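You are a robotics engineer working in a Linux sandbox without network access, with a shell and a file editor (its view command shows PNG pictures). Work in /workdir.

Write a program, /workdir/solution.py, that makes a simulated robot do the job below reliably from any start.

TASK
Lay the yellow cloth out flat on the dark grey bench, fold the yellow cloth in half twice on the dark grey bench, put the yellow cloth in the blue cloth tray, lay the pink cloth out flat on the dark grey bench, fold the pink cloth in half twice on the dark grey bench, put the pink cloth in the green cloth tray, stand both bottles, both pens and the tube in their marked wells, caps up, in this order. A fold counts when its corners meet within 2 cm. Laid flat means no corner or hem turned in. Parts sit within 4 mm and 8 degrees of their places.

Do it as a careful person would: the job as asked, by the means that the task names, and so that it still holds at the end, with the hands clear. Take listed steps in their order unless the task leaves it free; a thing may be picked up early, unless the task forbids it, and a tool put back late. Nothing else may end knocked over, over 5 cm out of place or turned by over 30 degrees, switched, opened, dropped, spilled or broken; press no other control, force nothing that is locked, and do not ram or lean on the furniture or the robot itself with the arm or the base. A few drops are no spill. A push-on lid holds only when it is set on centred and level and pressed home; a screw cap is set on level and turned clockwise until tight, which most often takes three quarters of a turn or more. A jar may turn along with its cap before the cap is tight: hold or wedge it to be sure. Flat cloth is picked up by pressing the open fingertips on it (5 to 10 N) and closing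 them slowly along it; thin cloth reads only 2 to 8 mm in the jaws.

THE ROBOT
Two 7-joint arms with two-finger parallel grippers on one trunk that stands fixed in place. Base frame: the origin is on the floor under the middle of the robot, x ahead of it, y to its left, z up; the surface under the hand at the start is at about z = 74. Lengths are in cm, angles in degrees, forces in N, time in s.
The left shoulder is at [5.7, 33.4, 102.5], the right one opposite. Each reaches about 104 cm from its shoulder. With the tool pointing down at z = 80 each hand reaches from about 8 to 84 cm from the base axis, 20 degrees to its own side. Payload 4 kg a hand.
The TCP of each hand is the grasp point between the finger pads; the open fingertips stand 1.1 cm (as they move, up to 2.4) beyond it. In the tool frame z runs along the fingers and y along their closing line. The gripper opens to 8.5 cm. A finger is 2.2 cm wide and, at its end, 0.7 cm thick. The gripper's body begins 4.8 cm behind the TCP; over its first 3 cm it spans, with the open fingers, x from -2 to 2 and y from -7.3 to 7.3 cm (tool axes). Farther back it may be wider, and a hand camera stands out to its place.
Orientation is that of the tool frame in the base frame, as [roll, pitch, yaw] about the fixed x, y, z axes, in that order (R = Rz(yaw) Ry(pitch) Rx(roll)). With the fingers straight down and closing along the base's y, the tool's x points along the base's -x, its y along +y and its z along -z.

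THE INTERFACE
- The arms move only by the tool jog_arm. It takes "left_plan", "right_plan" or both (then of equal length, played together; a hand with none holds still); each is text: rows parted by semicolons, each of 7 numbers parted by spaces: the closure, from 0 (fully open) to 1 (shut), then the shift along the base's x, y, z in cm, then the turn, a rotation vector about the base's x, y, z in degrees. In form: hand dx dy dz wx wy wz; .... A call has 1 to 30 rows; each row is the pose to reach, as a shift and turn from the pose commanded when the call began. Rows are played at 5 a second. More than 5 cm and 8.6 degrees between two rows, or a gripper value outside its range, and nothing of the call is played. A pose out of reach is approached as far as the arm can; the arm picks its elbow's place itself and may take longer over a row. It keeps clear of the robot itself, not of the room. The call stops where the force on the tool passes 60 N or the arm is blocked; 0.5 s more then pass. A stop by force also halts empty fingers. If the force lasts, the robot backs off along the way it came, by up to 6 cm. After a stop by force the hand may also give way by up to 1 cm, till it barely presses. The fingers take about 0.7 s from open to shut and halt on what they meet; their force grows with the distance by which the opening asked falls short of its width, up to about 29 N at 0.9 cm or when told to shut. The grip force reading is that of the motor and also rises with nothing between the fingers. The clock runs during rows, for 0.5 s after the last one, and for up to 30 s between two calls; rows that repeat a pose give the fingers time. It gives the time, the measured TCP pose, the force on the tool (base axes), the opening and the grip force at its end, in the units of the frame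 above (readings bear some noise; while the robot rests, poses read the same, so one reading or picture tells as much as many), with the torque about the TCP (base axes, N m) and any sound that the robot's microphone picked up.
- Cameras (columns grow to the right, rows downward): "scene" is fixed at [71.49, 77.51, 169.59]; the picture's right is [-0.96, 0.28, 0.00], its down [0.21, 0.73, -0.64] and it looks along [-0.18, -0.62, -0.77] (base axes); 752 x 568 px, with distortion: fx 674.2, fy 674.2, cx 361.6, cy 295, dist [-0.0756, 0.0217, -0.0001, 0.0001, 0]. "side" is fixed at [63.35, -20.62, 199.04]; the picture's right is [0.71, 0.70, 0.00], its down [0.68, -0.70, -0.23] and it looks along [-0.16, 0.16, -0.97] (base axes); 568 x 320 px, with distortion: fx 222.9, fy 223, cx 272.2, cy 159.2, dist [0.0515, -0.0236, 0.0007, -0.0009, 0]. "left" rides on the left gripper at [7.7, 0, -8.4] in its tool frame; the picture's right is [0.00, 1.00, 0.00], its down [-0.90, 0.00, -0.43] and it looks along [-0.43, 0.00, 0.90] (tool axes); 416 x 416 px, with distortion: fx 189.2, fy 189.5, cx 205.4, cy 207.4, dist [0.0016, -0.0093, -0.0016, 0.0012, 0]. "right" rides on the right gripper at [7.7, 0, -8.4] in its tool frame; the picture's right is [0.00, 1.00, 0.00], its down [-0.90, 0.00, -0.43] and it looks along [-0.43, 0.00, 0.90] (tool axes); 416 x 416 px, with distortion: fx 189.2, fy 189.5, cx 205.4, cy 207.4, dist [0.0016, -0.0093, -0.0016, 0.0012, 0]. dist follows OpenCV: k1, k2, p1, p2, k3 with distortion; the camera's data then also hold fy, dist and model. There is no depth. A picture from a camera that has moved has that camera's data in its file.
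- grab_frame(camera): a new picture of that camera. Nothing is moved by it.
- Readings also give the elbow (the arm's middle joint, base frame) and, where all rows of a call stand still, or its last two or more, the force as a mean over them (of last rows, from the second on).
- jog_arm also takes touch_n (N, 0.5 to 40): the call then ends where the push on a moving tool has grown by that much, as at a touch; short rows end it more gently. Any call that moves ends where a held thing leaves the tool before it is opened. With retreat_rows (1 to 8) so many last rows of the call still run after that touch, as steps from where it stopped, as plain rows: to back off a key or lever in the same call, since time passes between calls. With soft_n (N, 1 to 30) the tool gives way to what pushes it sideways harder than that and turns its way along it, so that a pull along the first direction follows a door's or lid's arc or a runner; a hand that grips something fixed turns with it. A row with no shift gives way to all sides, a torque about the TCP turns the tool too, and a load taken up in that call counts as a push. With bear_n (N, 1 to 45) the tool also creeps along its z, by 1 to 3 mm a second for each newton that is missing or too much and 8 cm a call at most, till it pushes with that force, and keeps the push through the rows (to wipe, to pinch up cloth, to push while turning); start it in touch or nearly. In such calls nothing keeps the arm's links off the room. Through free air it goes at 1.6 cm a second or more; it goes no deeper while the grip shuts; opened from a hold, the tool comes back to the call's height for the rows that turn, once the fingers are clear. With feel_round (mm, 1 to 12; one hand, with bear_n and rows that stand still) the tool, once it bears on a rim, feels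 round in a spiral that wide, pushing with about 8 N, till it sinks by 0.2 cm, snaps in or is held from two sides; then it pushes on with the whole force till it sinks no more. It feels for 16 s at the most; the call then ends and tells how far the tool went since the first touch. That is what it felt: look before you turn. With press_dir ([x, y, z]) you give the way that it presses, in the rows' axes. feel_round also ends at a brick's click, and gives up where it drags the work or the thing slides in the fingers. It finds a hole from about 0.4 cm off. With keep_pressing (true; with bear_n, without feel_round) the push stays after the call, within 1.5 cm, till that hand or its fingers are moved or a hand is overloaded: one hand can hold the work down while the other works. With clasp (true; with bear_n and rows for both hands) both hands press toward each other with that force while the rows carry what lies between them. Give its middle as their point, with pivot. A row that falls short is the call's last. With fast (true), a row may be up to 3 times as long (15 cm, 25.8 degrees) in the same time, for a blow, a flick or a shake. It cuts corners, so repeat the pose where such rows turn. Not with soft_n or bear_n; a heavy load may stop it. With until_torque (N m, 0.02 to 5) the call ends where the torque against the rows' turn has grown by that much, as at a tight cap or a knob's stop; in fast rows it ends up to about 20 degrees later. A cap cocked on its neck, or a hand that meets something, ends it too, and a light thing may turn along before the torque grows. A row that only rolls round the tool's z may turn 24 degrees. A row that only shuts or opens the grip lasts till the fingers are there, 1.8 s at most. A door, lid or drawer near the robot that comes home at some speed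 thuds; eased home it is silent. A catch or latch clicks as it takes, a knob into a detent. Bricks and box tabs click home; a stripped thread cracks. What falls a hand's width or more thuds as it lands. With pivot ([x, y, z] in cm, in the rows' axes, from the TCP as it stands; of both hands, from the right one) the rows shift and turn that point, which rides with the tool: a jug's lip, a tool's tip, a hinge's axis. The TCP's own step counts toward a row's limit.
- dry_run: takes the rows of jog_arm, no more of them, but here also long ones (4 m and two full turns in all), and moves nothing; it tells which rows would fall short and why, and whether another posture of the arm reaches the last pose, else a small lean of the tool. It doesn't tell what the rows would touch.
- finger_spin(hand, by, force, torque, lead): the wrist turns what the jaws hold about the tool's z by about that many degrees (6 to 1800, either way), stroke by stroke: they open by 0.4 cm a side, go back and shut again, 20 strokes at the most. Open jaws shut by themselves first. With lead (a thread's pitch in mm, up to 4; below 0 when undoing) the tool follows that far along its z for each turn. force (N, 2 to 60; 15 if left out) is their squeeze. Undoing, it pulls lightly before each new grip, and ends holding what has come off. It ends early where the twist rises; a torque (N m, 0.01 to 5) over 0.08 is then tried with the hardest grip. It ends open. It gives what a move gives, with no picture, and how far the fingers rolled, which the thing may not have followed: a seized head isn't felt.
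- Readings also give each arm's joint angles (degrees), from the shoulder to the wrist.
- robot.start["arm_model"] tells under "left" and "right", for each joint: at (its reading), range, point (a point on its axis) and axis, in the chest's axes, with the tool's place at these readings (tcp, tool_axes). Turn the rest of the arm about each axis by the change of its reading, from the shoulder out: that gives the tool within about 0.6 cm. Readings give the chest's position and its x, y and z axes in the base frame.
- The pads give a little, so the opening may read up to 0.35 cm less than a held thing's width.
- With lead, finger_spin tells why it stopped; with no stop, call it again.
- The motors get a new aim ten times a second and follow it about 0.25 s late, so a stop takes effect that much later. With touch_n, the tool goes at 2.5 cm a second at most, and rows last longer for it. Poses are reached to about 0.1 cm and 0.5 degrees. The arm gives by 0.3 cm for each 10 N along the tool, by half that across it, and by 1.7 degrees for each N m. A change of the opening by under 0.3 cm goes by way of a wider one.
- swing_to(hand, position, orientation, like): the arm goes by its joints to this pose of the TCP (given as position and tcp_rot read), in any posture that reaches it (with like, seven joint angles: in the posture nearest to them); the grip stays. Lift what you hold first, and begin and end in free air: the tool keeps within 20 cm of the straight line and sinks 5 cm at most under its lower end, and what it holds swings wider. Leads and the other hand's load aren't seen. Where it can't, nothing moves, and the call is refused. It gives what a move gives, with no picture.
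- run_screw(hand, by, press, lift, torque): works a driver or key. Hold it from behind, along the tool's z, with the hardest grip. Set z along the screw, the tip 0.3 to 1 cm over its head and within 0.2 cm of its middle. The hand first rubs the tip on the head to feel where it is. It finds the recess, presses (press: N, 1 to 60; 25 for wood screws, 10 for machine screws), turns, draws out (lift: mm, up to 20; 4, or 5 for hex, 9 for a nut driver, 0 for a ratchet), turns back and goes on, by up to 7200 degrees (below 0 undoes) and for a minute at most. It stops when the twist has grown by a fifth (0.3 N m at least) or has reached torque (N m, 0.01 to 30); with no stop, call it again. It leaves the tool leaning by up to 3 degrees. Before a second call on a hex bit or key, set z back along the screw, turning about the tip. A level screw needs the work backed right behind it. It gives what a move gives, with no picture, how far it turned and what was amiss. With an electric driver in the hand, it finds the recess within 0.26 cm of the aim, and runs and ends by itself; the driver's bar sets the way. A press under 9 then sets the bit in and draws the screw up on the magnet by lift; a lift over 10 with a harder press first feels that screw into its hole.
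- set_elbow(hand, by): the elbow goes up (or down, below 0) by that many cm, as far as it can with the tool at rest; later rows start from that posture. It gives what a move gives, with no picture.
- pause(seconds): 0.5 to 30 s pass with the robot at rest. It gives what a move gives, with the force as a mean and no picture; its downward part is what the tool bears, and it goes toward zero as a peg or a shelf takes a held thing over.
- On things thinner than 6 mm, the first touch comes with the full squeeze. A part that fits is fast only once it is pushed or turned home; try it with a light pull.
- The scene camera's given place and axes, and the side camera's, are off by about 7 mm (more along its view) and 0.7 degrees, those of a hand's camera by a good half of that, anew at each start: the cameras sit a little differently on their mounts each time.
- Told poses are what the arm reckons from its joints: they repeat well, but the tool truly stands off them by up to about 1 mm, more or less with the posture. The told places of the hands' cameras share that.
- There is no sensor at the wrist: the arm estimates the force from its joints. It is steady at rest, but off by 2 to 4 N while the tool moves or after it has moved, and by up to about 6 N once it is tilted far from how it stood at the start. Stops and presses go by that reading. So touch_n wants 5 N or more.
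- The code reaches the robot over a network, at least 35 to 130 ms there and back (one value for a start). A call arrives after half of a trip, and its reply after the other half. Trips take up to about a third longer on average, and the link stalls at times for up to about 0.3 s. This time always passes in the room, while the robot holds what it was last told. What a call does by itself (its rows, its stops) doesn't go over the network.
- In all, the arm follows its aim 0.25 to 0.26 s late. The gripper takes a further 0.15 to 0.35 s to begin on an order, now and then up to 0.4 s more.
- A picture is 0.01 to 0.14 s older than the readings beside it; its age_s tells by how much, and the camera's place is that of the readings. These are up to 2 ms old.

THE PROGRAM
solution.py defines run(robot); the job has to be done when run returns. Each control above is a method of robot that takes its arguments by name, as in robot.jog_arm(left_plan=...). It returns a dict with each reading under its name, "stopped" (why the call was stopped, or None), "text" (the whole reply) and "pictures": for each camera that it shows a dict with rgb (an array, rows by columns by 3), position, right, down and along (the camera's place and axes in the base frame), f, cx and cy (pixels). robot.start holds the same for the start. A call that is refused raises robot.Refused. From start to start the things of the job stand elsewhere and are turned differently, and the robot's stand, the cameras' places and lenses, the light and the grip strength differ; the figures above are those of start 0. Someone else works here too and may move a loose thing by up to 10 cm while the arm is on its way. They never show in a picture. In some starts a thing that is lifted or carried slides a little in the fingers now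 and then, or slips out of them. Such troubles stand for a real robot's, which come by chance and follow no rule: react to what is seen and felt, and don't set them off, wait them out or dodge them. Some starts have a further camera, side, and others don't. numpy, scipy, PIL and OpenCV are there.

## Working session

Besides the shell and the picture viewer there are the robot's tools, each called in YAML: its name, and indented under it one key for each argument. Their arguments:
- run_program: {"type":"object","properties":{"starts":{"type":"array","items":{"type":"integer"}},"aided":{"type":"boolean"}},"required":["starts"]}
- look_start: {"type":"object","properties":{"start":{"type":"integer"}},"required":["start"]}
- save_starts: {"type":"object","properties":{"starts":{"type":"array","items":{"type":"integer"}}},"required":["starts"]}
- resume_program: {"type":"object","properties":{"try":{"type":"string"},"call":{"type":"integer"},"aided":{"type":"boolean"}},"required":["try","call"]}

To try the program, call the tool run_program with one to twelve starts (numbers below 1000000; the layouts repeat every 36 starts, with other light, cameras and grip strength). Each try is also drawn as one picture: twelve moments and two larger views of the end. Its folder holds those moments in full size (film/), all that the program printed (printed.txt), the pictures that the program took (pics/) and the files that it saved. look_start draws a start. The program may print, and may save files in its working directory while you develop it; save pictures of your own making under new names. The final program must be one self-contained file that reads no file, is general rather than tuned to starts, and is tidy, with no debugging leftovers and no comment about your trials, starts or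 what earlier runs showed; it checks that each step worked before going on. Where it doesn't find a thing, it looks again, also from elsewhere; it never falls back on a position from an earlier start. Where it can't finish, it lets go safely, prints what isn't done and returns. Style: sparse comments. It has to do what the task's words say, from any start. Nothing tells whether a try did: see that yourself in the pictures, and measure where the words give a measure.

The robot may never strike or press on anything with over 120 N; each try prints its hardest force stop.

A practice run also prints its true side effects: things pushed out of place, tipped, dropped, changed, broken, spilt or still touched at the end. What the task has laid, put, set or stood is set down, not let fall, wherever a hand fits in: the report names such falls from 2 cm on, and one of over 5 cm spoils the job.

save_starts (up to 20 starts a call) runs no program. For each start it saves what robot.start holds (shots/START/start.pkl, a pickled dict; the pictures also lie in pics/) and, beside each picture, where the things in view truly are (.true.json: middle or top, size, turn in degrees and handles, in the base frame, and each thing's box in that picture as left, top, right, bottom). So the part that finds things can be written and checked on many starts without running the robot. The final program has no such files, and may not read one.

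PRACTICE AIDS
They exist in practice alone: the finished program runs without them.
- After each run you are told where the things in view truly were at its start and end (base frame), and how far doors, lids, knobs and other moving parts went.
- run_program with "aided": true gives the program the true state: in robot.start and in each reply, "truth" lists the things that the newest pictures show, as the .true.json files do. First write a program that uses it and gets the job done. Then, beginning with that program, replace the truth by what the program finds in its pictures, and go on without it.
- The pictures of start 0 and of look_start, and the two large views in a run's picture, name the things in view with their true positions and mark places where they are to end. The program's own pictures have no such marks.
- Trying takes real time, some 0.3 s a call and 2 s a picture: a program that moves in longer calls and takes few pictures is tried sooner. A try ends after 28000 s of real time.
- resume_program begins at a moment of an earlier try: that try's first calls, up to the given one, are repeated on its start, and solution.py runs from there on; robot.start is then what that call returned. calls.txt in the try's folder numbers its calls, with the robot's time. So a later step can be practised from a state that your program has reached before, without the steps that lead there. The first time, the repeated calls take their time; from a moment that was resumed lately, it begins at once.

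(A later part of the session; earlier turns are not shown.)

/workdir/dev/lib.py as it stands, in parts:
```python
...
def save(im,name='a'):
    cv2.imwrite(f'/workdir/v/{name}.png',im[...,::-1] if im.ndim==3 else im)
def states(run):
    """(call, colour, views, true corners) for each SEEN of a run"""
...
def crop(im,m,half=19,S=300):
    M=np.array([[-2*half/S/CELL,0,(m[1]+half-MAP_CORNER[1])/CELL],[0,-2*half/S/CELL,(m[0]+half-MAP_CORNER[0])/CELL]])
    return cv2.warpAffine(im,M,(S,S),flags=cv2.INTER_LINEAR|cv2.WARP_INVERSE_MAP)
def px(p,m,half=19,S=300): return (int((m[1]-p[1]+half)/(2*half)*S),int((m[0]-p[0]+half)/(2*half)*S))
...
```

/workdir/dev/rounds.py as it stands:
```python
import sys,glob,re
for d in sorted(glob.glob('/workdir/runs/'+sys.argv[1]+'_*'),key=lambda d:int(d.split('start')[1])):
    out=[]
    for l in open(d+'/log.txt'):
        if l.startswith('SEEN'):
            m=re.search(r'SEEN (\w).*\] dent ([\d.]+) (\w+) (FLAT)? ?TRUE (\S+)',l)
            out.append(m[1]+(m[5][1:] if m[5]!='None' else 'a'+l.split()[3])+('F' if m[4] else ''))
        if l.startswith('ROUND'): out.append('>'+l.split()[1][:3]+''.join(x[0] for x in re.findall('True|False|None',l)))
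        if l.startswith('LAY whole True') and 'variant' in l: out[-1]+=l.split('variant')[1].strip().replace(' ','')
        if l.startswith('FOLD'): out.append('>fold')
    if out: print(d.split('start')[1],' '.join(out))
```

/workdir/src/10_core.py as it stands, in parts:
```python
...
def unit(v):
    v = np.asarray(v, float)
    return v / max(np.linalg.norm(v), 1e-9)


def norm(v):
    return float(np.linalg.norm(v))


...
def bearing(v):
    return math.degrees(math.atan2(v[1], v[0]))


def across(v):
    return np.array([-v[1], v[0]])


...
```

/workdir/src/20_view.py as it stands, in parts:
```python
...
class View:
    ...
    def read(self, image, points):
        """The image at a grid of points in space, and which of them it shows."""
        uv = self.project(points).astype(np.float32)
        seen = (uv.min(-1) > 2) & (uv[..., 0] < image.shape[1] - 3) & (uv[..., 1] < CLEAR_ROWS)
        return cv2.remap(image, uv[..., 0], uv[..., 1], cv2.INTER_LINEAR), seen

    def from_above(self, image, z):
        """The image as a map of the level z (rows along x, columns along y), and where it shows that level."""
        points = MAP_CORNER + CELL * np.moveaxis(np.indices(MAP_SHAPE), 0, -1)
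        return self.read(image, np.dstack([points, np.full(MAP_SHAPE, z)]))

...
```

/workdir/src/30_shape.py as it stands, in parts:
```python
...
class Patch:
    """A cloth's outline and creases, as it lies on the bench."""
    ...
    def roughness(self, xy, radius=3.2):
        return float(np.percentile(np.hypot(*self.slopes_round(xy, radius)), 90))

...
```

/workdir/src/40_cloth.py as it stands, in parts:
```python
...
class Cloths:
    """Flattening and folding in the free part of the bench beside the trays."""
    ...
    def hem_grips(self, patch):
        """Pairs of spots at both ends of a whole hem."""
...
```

View /workdir/v/a.png

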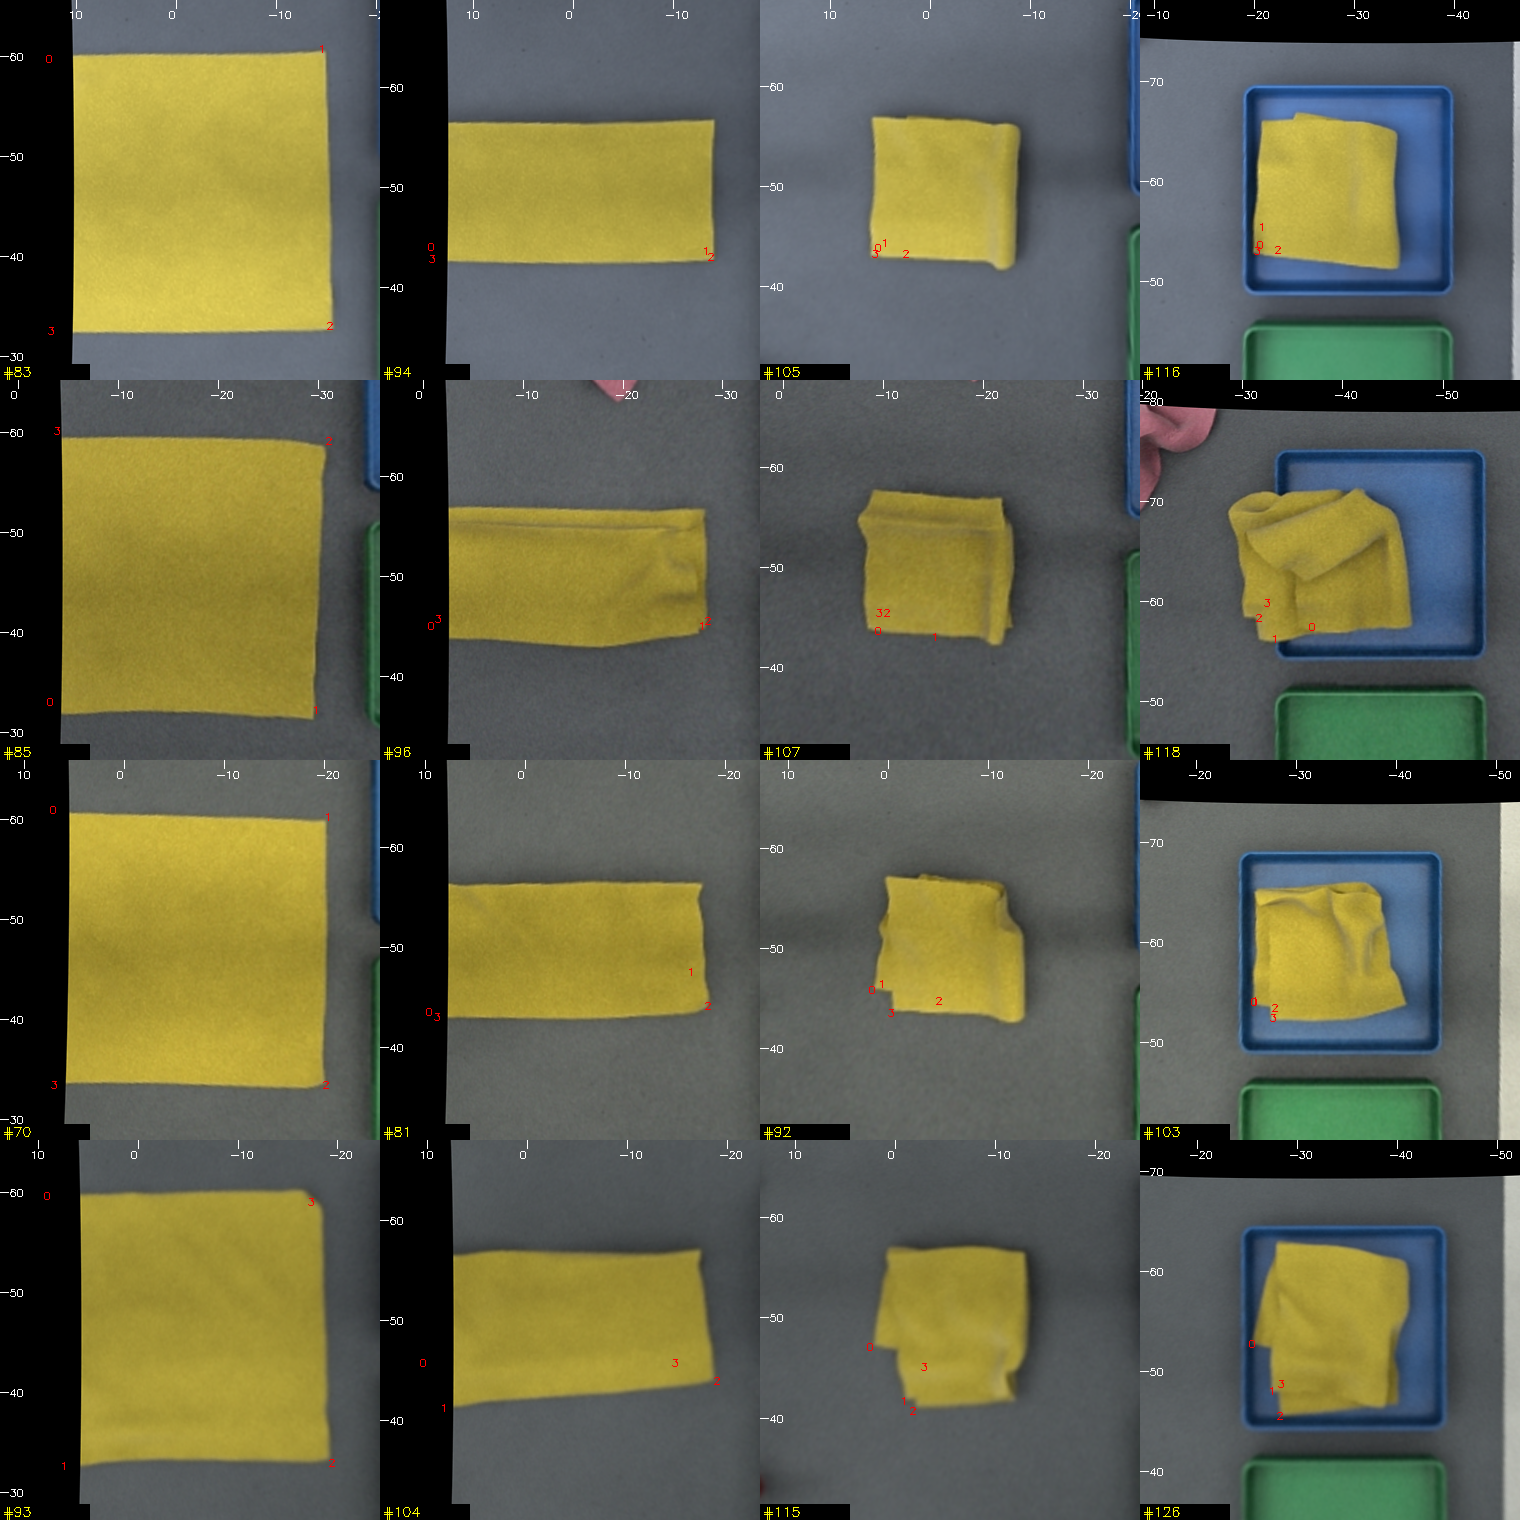

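```bash
cd /workdir; python3 dev/rounds.py 038; python3 dev/sv.py 038_start4,038_start5,038_start11,038_start23,038_start29 172 1:
```

```text
1 p.3 y.31 >heaFF y.38 >corTF y.63 y.63 >hemTT(2.5,0,7) y.0F >hemTT(1.0,13,6) y.0F >fold y.53 >fold y.27 y.25
4 p.28 p.28 y.29 >corFT y.62 >corTT y.71 >corTT y.77 >corFT y.83 >hemTT(0,0,5) y.83 >hemTT(2.5,13,7) y.74 >hemTT(2.5,0,7) y.95
5 p.31 y.3 >heaFF y.7 >corTT y.76 >hemTT(2.5,13,7) y.76 >hemTT(2.5,0,7) y.94 >hemTT(1.0,13,6) y.85 >hemTT(1.0,0,6) y.82 >hemTT(0,0,5) y.78
11 p.3 y.33 >heaFF y.65 >corFT y.9 >corTT y.86 >hemTT(2.5,0,7) y.98 >corTT y.78 >hemTT(1.0,13,6) y.92 >hemTT(1.0,0,6) y.9
14 p.31 y.27 >heaFF y.56 >hemTT(0,0,5) y.0F >hemTT(2.5,13,7) y.76 >hemTT(2.5,0,7) y.97F >fold y.5 >fold y.28 y.28
16 p.27 y.32 >heaFF y.51 >hemTT(2.5,0,7) y.0F >hemTT(1.0,13,6) y.0F >fold y.5 >fold y.26 y.24
23 p.32 p.32 y.29 >heaFF y.48 >corFT y.69 >corTT y.71 >corTT y.77 >corTT y.73 >hemTT(1.0,0,6) y.98F >hemTT(0,0,5) y.94
29 p.31 p.31 y.32 >corTF y.71 >hemTT(0,0,5) y.81 >corTT y.77 >hemTT(2.5,13,7) y.77 >corTT y.74 >hemTT(2.5,0,7) y.64 >corTT y.67
30 p.31 y.32 >heaFF y.41 >heaFF y.39 >heaFF y.46 >hemTT(2.5,13,7) y.99F >hemTT(2.5,0,7) y.98F >fold y.54 >fold y.3 y.3
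```

View /workdir/v/a.png

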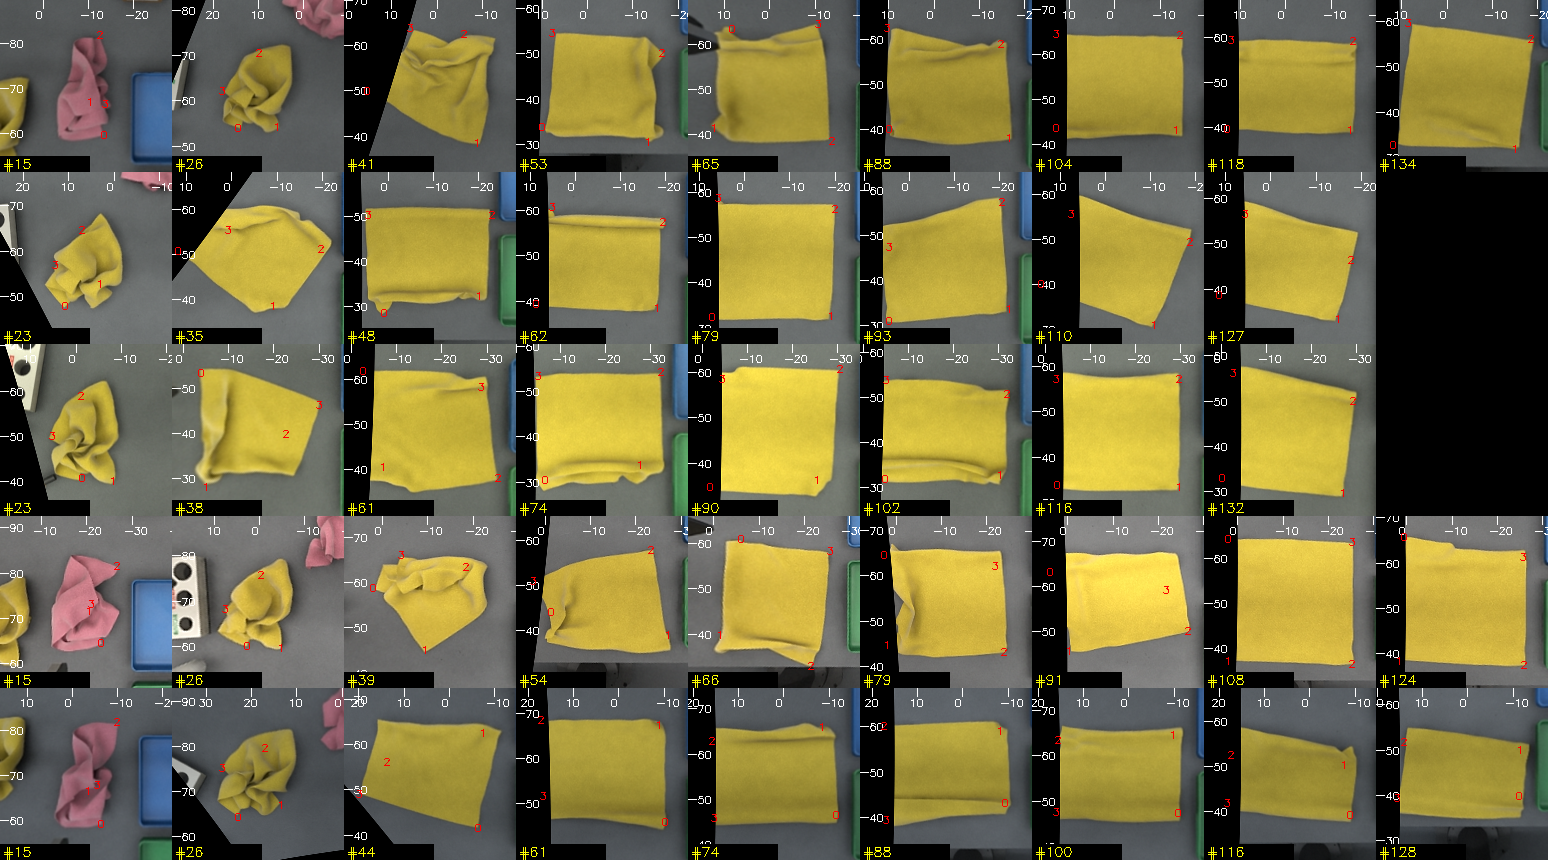

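```bash
cd /workdir; for s in 29 23 4; do echo == $s; grep -E "^(SEEN yellow|ROUND|LAY)" runs/038_start$s/log.txt | cut -c1-260 | sed 's/whole//; s/yellow//'; done
```

```text
== 29
SEEN  area 231 [19.7, 15.2, 16.1, 13.3] dent 2.35   TRUE 0.32 80.1 [9.9, 13.0, 10.5, 11.3] at [[64.5, 23.2, 74.1], [67.2, 13.7, 74.2], [79.7, 17.1, 74.1], [75.3, 26.6, 74.3]]
ROUND corner_grips [([81.0, 14.4], True), ([67.2, 17.3], False)]
LAY  False way 1.0 span 14.61 taut 23.41 variant (0, 0, 5)
SEEN  area 540 [23.4, 26.9, 16.6, 27.0] dent 0.71   TRUE 0.71 77.2 [20.9, 22.1, 9.4, 27.3] at [[41.7, -6.2, 74.1], [62.6, -7.3, 74.3], [56.2, 13.9, 74.1], [49.2, 20.1, 74.2]]
ROUND hem_grips [([52.4, 17.3], True), ([45.7, -5.5], True)]
LAY  True way -1.0 span 23.42 taut 25.37 variant (0, 0, 5)
SEEN  area 621 [23.7, 26.9, 20.8, 27.7] dent 1.13   TRUE 0.81 76.1 [21.5, 26.0, 16.8, 27.4] at [[46.1, -10.0, 74.1], [67.5, -8.7, 76.1], [68.6, 17.2, 74.1], [51.8, 16.8, 74.1]]
ROUND corner_grips [([64.7, 15.0], True), ([64.9, -7.0], True)]
LAY  False way 1.0 span 21.85 taut 23.1 variant (2.5, 13, 7)
SEEN  area 583 [27.6, 21.0, 27.0, 20.8] dent 0.93   TRUE 0.77 77.3 [19.7, 24.5, 17.0, 26.9] at [[46.7, -11.4, 74.1], [66.1, -8.3, 75.2], [63.0, 16.0, 74.1], [46.0, 15.5, 74.1]]
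ROUND hem_grips [([48.2, 14.0], True), ([48.4, -10.1], True)]
LAY  True way -1.0 span 24.04 taut 25.11 variant (2.5, 13, 7)
SEEN  area 577 [27.7, 20.1, 26.7, 21.9] dent 1.61   TRUE 0.77 76.5 [15.9, 25.7, 20.7, 26.6] at [[43.3, -9.3, 75.4], [59.2, -8.1, 75.4], [60.3, 17.5, 74.1], [39.6, 17.0, 74.1]]
ROUND corner_grips [([56.5, 15.5], True), ([57.3, -5.4], True)]
LAY  False way 1.0 span 21.04 taut 22.35 variant (2.5, 0, 7)
SEEN  area 553 [20.6, 26.6, 19.3, 27.6] dent 1.01   TRUE 0.74 76.0 [17.4, 25.4, 15.8, 27.0] at [[47.4, -10.8, 74.1], [64.8, -9.7, 74.1], [63.6, 15.7, 74.1], [47.8, 16.2, 74.1]]
ROUND hem_grips [([62.7, 13.5], True), ([62.2, -10.0], True)]
LAY  True way 1.0 span 23.51 taut 24.51 variant (2.5, 0, 7)
SEEN  area 477 [15.6, 27.3, 18.6, 27.7] dent 0.81   TRUE 0.64 76.7 [11.2, 25.1, 10.5, 27.2] at [[39.3, -8.7, 74.1], [50.4, -7.5, 74.1], [52.5, 17.5, 74.1], [42.0, 18.4, 74.1]]
ROUND corner_grips [([44.1, 16.9], True), ([41.9, -5.4], True)]
LAY  False way -1.0 span 22.3 taut 23.22 variant (1.0, 13, 6)
SEEN  area 508 [17.1, 26.9, 19.7, 27.8] dent 0.84   TRUE 0.67 75.9 [10.2, 25.7, 12.4, 26.9] at [[40.0, -11.2, 74.1], [50.2, -11.4, 74.1], [51.8, 14.3, 74.2], [39.5, 15.7, 74.7]]
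== 23
SEEN  area 202 [16.8, 10.7, 20.1, 13.8] dent 4.24   TRUE 0.29 79.4 [7.5, 16.7, 11.0, 9.5] at [[60.3, 2.9, 74.1], [59.8, -4.6, 74.4], [75.9, -0.2, 74.1], [68.4, 7.8, 74.3]]
ROUND heap_grips [([65.0, 4.6], False), ([74.2, -4.4], False)]
LAY  False way 1.0 span 12.96 taut 16.66 variant (1.0, 0, 6)
SEEN  area 349 [20.7, 13.7, 21.6, 22.1] dent 3.18   TRUE 0.48 78.8 [17.8, 20.5, 14.7, 9.5] at [[59.0, 2.1, 74.1], [45.2, -9.2, 74.7], [63.6, -18.3, 74.1], [66.3, -3.9, 74.9]]
ROUND corner_grips [([60.1, -1.9], False), ([48.5, -11.2], True)]
LAY  False way -1.0 span 15.03 taut 28.06 variant (1.0, 0, 6)
SEEN  area 518 [24.3, 23.6, 27.1, 17.2] dent 2.04   TRUE 0.69 77.3 [26.2, 19.3, 27.0, 8.1] at [[44.2, -1.2, 74.3], [39.2, -26.9, 74.1], [58.1, -23.2, 74.8], [51.1, 2.9, 75.0]]
ROUND corner_grips [([36.4, -23.6], True), ([55.4, -19.8], True)]
LAY  False way -1.0 span 19.25 taut 20.45 variant (1.0, 0, 6)
SEEN  area 531 [25.0, 22.2, 22.2, 22.1] dent 2.09   TRUE 0.71 77.4 [21.7, 21.2, 25.6, 19.7] at [[61.1, -6.0, 74.6], [39.9, -1.3, 74.1], [33.1, -21.4, 74.1], [58.4, -25.5, 75.0]]
ROUND corner_grips [([56.9, -4.0], True), ([54.8, -23.3], True)]
LAY  False way 1.0 span 19.85 taut 22.03 variant (1.0, 0, 6)
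SEEN  area 569 [24.0, 22.2, 24.9, 24.2] dent 2.11   TRUE 0.77 77.8 [20.0, 26.0, 19.1, 24.6] at [[64.8, 2.8, 74.1], [44.8, 2.2, 74.1], [43.2, -23.8, 74.1], [62.2, -21.7, 74.1]]
ROUND corner_grips [([61.5, -0.4], True), ([61.3, -21.1], True)]
LAY  False way 1.0 span 21.05 taut 23.15 variant (1.0, 0, 6)
SEEN  area 543 [26.6, 17.4, 27.5, 22.4] dent 1.01   TRUE 0.73 76.8 [18.1, 26.6, 10.2, 25.9] at [[63.4, 4.1, 74.1], [45.8, -0.2, 74.6], [50.3, -26.4, 74.1], [59.3, -21.5, 74.1]]
ROUND hem_grips [([49.4, -1.8], True), ([53.5, -24.3], True)]
LAY  True way -1.0 span 22.67 taut 23.73 variant (1.0, 0, 6)
SEEN  area 738 [27.0, 27.1, 27.0, 26.9] dent 0.53  FLAT TRUE 0.98 75.1 [27.0, 27.3, 26.9, 27.2] at [[64.3, 2.2, 74.6], [37.3, 2.2, 74.2], [36.7, -25.1, 74.1], [63.6, -25.0, 74.1]]
ROUND hem_grips [([60.2, 0.8], True), ([59.4, -23.1], True)]
LAY  True way 1.0 span 23.73 taut 24.35 variant (0, 0, 5)
SEEN  area 714 [24.2, 27.3, 27.3, 27.7] dent 1.06   TRUE 0.94 75.9 [27.4, 27.7, 23.9, 26.8] at [[65.9, 0.8, 74.5], [38.5, 1.9, 74.2], [37.5, -25.8, 74.1], [61.4, -25.6, 74.1]]
== 4
SEEN  area 203 [18.7, 13.5, 15.7, 12.5] dent 2.44   TRUE 0.29 79.6 [8.5, 16.9, 11.8, 8.9] at [[54.1, 14.6, 74.1], [54.3, 6.1, 74.1], [70.7, 10.0, 74.1], [62.2, 18.2, 74.3]]
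ROUND corner_grips [([63.0, 14.3], False), ([68.8, 4.3], True)]
LAY  False way 1.0 span 12.64 taut 19.12 variant (0, 0, 5)
SEEN  area 445 [24.9, 17.9, 16.4, 28.3] dent 2.16   TRUE 0.62 79.0 [27.0, 24.4, 12.1, 16.9] at [[50.1, 15.7, 74.1], [38.6, -8.7, 74.5], [62.8, -5.8, 74.1], [64.1, 6.2, 74.1]]
ROUND corner_grips [([52.4, 11.7], True), ([43.8, -3.7], True)]
LAY  False way -1.0 span 17.55 taut 18.86 variant (0, 0, 5)
SEEN  area 504 [21.1, 21.9, 22.4, 23.3] dent 1.65   TRUE 0.71 78.1 [23.6, 20.1, 24.7, 20.9] at [[34.0, 10.2, 74.1], [30.6, -13.2, 74.1], [50.4, -16.4, 74.1], [54.8, 7.9, 74.2]]
ROUND corner_grips [([34.7, 5.1], True), ([52.4, 3.7], True)]
LAY  False way 1.0 span 17.84 taut 18.34 variant (0, 0, 5)
SEEN  area 573 [24.2, 25.4, 23.9, 21.2] dent 3.96   TRUE 0.77 77.4 [22.2, 26.1, 26.0, 19.1] at [[63.5, 8.5, 74.1], [41.7, 12.4, 74.9], [38.7, -13.5, 74.1], [64.5, -10.6, 74.1]]
ROUND corner_grips [([61.1, -8.6], False), ([40.6, -9.7], True)]
LAY  False way 1.0 span 20.55 taut 21.59 variant (0, 0, 5)
SEEN  area 597 [19.8, 27.2, 24.7, 27.0] dent 2.0   TRUE 0.83 77.5 [26.6, 21.0, 25.5, 22.3] at [[40.4, 10.1, 74.1], [38.3, -16.4, 74.8], [59.2, -14.7, 74.1], [62.7, 10.6, 74.1]]
ROUND hem_grips [([42.5, 7.6], True), ([42.2, -15.0], True)]
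LAY  True way -1.0 span 22.22 taut 23.84 variant (0, 0, 5)
SEEN  area 598 [21.0, 27.0, 22.6, 27.1] dent 0.61   TRUE 0.83 76.2 [26.4, 20.9, 27.2, 20.7] at [[43.8, 13.1, 74.1], [43.5, -13.3, 74.1], [64.4, -14.2, 74.1], [64.5, 13.0, 74.2]]
ROUND hem_grips [([60.4, 10.7], True), ([60.1, -12.1], True)]
LAY  True way 1.0 span 22.47 taut 22.8 variant (2.5, 13, 7)
SEEN  area 537 [20.1, 26.3, 19.8, 27.2] dent 0.89   TRUE 0.74 75.8 [27.2, 19.7, 26.9, 19.6] at [[39.9, 13.1, 74.1], [39.5, -14.1, 75.4], [59.2, -14.7, 74.8], [59.5, 12.2, 74.2]]
ROUND hem_grips [([43.6, 11.0], True), ([43.3, -12.1], True)]
LAY  True way -1.0 span 22.86 taut 24.08 variant (2.5, 0, 7)
SEEN  area 682 [23.8, 26.4, 27.1, 26.8] dent 0.45   TRUE 0.95 75.9 [26.9, 24.8, 27.4, 27.2] at [[32.9, 12.0, 74.1], [31.9, -14.9, 74.1], [56.4, -18.4, 74.5], [59.9, 8.8, 74.1]]
```

```bash
cd /workdir; cat > dev/t13.py <<'E'
exec(open('/workdir/dev/lib.py').read())
C=Cloths(None,np.array([46,0]))
for run in sys.argv[1:]:
    for n,(col,vs,c) in states(run).items():
        if col!='yellow' or len(vs)<2: continue
        p=Patch(vs,col)
        if p.area<400 or p.flat: continue
        got=[(a.xy+b.xy)/2 for _,a,b in C.hem_grips(p)]
        out=[]
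        for k in range(4):
            a,b=c[k,:2],c[(k+1)%4,:2]
            if norm(a-b)>24.5 and all(np.linalg.norm(p.rim-q,axis=1).min()<1.0 for q in (a,b)):
                al=unit(b-a); inw=across(al)*np.sign(across(al)@(p.middle-a))
                ok=any(norm(g-((a+b)/2+3.9*inw))<2.5 for g in got)
                cs=[min([norm(q-x.xy) for x in p.corners]+[9]) for q in (a,b)]
                r=[p.roughness(q+3.9*inw) for q in (a+1.8*al,b-1.8*al)]
                if not ok: out.append('%d-%d len%.1f corner%.1f,%.1f rough%.2f,%.2f z%.1f,%.1f'%(k,(k+1)%4,norm(a-b),*cs,*r,c[k,2],c[(k+1)%4,2]))
        if out: print(run,n,'area%.0f'%p.area,'found',len(got),out)
E
python3 dev/t13.py 038_start{1,4,5,11,14,16,23,29,30} 036_start{1,4,5,11,14,16,23,29,30}
```

```text
038_start4 41 area445 found 0 ['0-1 len27.0 corner0.5,0.3 rough0.04,0.05 z74.1,74.5']
038_start4 53 area504 found 0 ['2-3 len24.7 corner1.0,0.6 rough0.13,0.04 z74.1,74.2']
038_start4 65 area573 found 0 ['1-2 len26.1 corner1.6,0.2 rough0.14,0.02 z74.9,74.1', '2-3 len26.0 corner0.2,0.6 rough0.03,0.11 z74.1,74.1']
038_start4 104 area599 found 1 ['0-1 len26.4 corner2.4,1.4 rough0.07,0.04 z74.1,74.1']
038_start4 118 area537 found 1 ['2-3 len26.9 corner0.8,0.8 rough0.14,0.10 z74.8,74.2']
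038_start4 134 area683 found 3 ['1-2 len24.7 corner0.6,0.8 rough0.12,0.03 z74.1,74.5']
038_start5 62 area563 found 1 ['2-3 len24.7 corner0.8,9.0 rough0.16,0.18 z74.1,74.2']
038_start5 93 area629 found 3 ['2-3 len26.8 corner1.7,5.1 rough0.03,0.04 z74.1,74.1']
038_start5 110 area609 found 2 ['2-3 len27.1 corner3.2,5.1 rough0.02,0.03 z74.1,74.1']
038_start11 38 area480 found 0 ['0-1 len25.2 corner0.3,9.0 rough0.08,0.15 z74.1,74.1', '3-0 len27.0 corner0.2,0.3 rough0.03,0.05 z74.2,74.1']
038_start11 90 area740 found 0 ['2-3 len26.2 corner0.2,9.0 rough0.03,0.03 z74.1,74.1']
038_start11 102 area592 found 1 ['0-1 len25.3 corner0.2,1.3 rough0.18,0.20 z74.1,74.6']
038_start11 132 area681 found 1 ['2-3 len27.3 corner2.3,1.7 rough0.05,0.04 z74.1,74.1']
038_start14 69 area573 found 1 ['2-3 len27.1 corner0.1,0.2 rough0.08,0.13 z74.6,74.1']
038_start23 54 area518 found 0 ['0-1 len26.2 corner6.9,3.5 rough0.13,0.02 z74.3,74.1', '2-3 len27.0 corner0.3,0.4 rough0.04,0.04 z74.8,75.0']
038_start23 66 area531 found 0 ['2-3 len25.6 corner0.2,0.2 rough0.13,0.03 z74.1,75.0']
038_start23 79 area569 found 0 ['1-2 len26.0 corner9.0,0.4 rough0.10,0.02 z74.1,74.1']
038_start29 61 area621 found 0 ['1-2 len25.9 corner9.0,0.2 rough0.03,0.03 z76.1,74.1', '3-0 len27.4 corner5.1,1.9 rough0.04,0.08 z74.1,74.1']
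038_start29 88 area577 found 0 ['1-2 len25.6 corner9.0,0.1 rough0.03,0.05 z75.4,74.1', '3-0 len26.6 corner1.9,2.5 rough0.14,0.09 z74.1,75.4']
038_start29 128 area508 found 2 ['3-0 len26.9 corner3.4,5.1 rough0.03,0.03 z74.7,74.1']
038_start30 104 area401 found 1 ['1-2 len27.4 corner9.0,0.4 rough0.05,0.04 z74.5,74.1']
036_start1 99 area524 found 0 ['1-2 len26.2 corner9.0,0.4 rough0.04,0.05 z74.1,74.7', '3-0 len25.3 corner1.5,0.5 rough0.14,0.11 z74.9,74.1']
036_start1 111 area656 found 1 ['0-1 len25.3 corner0.3,9.0 rough0.03,0.11 z74.1,74.1', '1-2 len25.9 corner9.0,0.9 rough0.11,0.10 z74.1,74.1']
036_start4 42 area410 found 0 ['0-1 len27.1 corner0.2,0.3 rough0.12,0.03 z74.1,74.4']
036_start4 61 area605 found 1 ['2-3 len25.3 corner0.4,0.6 rough0.05,0.03 z74.1,74.2']
036_start4 74 area577 found 1 ['2-3 len25.4 corner0.5,9.0 rough0.03,0.07 z74.1,74.1', '3-0 len26.9 corner9.0,3.1 rough0.10,0.07 z74.1,74.1']
036_start4 87 area581 found 1 ['1-2 len27.5 corner0.3,0.5 rough0.19,0.18 z74.5,74.1']
036_start4 100 area677 found 2 ['3-0 len27.3 corner0.7,1.0 rough0.16,0.04 z74.2,74.1']
036_start4 113 area673 found 2 ['0-1 len25.7 corner1.0,0.4 rough0.03,0.06 z74.1,74.4']
036_start5 35 area588 found 1 ['1-2 len26.4 corner0.8,0.7 rough0.03,0.09 z75.1,74.1']
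036_start5 61 area672 found 1 ['2-3 len26.8 corner0.5,0.4 rough0.16,0.10 z74.1,74.5', '3-0 len26.5 corner0.4,0.5 rough0.10,0.03 z74.5,74.1']
036_start5 75 area676 found 1 ['0-1 len27.0 corner0.5,0.6 rough0.22,0.17 z74.1,75.1']
036_start5 88 area605 found 1 ['2-3 len24.9 corner0.4,9.0 rough0.12,0.17 z74.1,74.2']
036_start5 101 area623 found 1 ['0-1 len26.3 corner0.4,9.0 rough0.10,0.16 z74.1,75.0']
036_start11 38 area479 found 1 ['0-1 len24.7 corner0.4,9.0 rough0.03,0.22 z74.1,74.1']
036_start11 51 area684 found 2 ['0-1 len24.7 corner0.4,0.4 rough0.15,0.02 z74.1,74.3', '3-0 len26.1 corner0.6,0.4 rough0.07,0.16 z74.2,74.1']
036_start11 64 area686 found 2 ['1-2 len27.1 corner0.4,0.3 rough0.07,0.21 z74.7,74.1']
036_start11 77 area597 found 1 ['0-1 len26.7 corner0.7,0.4 rough0.13,0.21 z74.1,74.5', '1-2 len25.0 corner0.4,0.4 rough0.13,0.02 z74.5,74.1']
036_start11 90 area626 found 1 ['2-3 len26.6 corner0.5,0.5 rough0.19,0.15 z74.1,74.1']
036_start11 103 area609 found 1 ['0-1 len27.3 corner0.4,0.4 rough0.10,0.15 z74.4,74.4']
036_start14 53 area609 found 1 ['0-1 len26.0 corner0.4,9.0 rough0.04,0.07 z74.1,74.4']
036_start14 66 area705 found 1 ['0-1 len25.8 corner0.3,0.4 rough0.10,0.03 z74.1,74.5', '2-3 len25.3 corner0.4,0.4 rough0.03,0.11 z74.8,74.1', '3-0 len27.0 corner0.4,0.3 rough0.11,0.11 z74.1,74.1']
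036_start14 79 area666 found 2 ['2-3 len24.9 corner0.5,0.2 rough0.06,0.03 z74.1,74.1']
036_start14 93 area719 found 2 ['2-3 len25.8 corner0.5,9.0 rough0.04,0.08 z74.1,74.1', '3-0 len25.3 corner9.0,0.2 rough0.08,0.04 z74.1,74.1']
036_start16 38 area412 found 0 ['1-2 len26.0 corner0.4,9.0 rough0.04,0.04 z74.8,74.1']
036_start16 50 area483 found 0 ['0-1 len26.9 corner0.4,0.6 rough0.03,0.13 z74.1,74.5']
036_start16 62 area538 found 0 ['0-1 len24.6 corner2.7,9.0 rough0.06,0.23 z74.1,74.4', '2-3 len25.9 corner9.0,0.3 rough0.06,0.04 z74.1,74.4']
036_start16 74 area533 found 0 ['1-2 len24.7 corner9.0,1.6 rough0.08,0.04 z74.1,74.1']
036_start16 87 area556 found 0 ['0-1 len25.9 corner1.7,0.2 rough0.07,0.05 z74.1,75.1']
036_start23 54 area644 found 2 ['0-1 len27.4 corner0.6,0.4 rough0.17,0.08 z74.2,74.1']
036_start23 67 area684 found 1 ['1-2 len26.9 corner0.4,0.4 rough0.04,0.10 z74.1,74.1', '2-3 len25.9 corner0.4,0.3 rough0.06,0.09 z74.1,74.1', '3-0 len25.0 corner0.3,0.2 rough0.05,0.03 z74.1,74.4']
036_start23 80 area679 found 2 ['0-1 len26.7 corner0.4,0.7 rough0.11,0.03 z74.2,74.1']
036_start23 93 area671 found 2 ['2-3 len27.2 corner0.5,0.1 rough0.18,0.03 z74.1,74.1']
036_start23 106 area630 found 1 ['3-0 len26.7 corner0.2,1.1 rough0.12,0.16 z74.1,74.1']
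036_start29 77 area604 found 0 ['2-3 len27.4 corner9.0,0.3 rough0.09,0.16 z74.6,74.1']
036_start29 89 area601 found 1 ['0-1 len24.9 corner2.6,0.6 rough0.05,0.15 z74.1,74.3']
036_start29 102 area618 found 1 ['2-3 len26.2 corner0.6,0.3 rough0.18,0.10 z75.4,74.2', '3-0 len24.9 corner0.3,0.1 rough0.09,0.03 z74.2,74.1']
036_start30 93 area467 found 0 ['1-2 len25.5 corner4.6,7.8 rough0.04,0.21 z74.1,74.6']
036_start30 105 area452 found 0 ['1-2 len26.8 corner4.4,9.0 rough0.06,0.04 z76.2,75.2']
```

```bash
cd /workdir; cat > dev/t14.py <<'E'
exec(open('/workdir/dev/lib.py').read())
C=Cloths(None,np.array([46,0]))
ims=[]
for run,n in (('038_start4',41),('038_start11',38),('038_start23',54),('036_start4',61),('038_start4',65)):
    col,vs,c=states(run)[n]
    p=Patch(vs,col)
    print(run,n,c[:,:2].tolist())
    for k in p.corners: print('  ',k.xy.round(1),[round(bearing(e)) for e in k.edges],np.round(k.runs,1))
    im=sum(v.from_above(v.rgb.astype(np.float32),74.2)[0]*v.from_above(v.rgb.astype(np.float32),74.2)[1][...,None] for v in vs)/np.maximum(1,sum(v.from_above(v.rgb.astype(np.float32),74.2)[1][...,None]*1 for v in vs))
    im=crop(im.astype(np.uint8),p.middle).copy()
    for k in p.corners: cv2.circle(im,px(k.xy,p.middle),4,(255,0,0))
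    ims.append(im)
save(np.hstack(ims))
E
python3 dev/t14.py
```

```text
038_start4 41 [[50.1, 15.7], [38.6, -8.7], [62.8, -5.8], [64.1, 6.2]]
   [38.4 -8.9] [-13, 76] [11.4 12.6]
   [ 61.9 -12.4] [87, 160] [ 7.6 10.9]
   [63.5  5.2] [149, -110] [5.4 8.4]
   [49.9 15.2] [-120, -33] [22.2  9.7]
038_start11 38 [[53.5, -3.8], [28.3, -4.9], [40.0, -22.5], [46.5, -29.9]]
   [ 30.9 -25. ] [-17, 86] [15.9 16. ]
   [ 46.3 -29.9] [69, 162] [22.6 16.1]
   [53.2 -3.9] [-177, -90] [19.6  9.7]
038_start23 54 [[44.2, -1.2], [39.2, -26.9], [58.1, -23.2], [51.1, 2.9]]
   [ 35.9 -28. ] [22, 97] [21.9  9.2]
   [ 57.8 -23.3] [100, -170] [20.4 22.2]
   [51.1  3.3] [-151, -69] [10.6 15.7]
   [37.4 -0.1] [-101, -9] [25.7  5.6]
036_start4 61 [[31.1, 8.3], [30.3, -11.5], [53.8, -15.4], [57.6, 9.6]]
   [ 30.7 -12.1] [-9, 88] [23.1 22.6]
   [ 53.4 -15.3] [82, 174] [24.6 23.1]
   [57.1  9.4] [169, -97] [ 9.6 24.7]
   [30.6 11.4] [-84, -6] [22.8 23.8]
038_start4 65 [[63.5, 8.5], [41.7, 12.4], [38.7, -13.5], [64.5, -10.6]]
   [ 38.8 -13.6] [0, 94] [22.9 22. ]
   [ 64.  -10.9] [105, -161] [14.6  7.5]
   [40.2 11.9] [-115, -18] [5.3 4.5]
```

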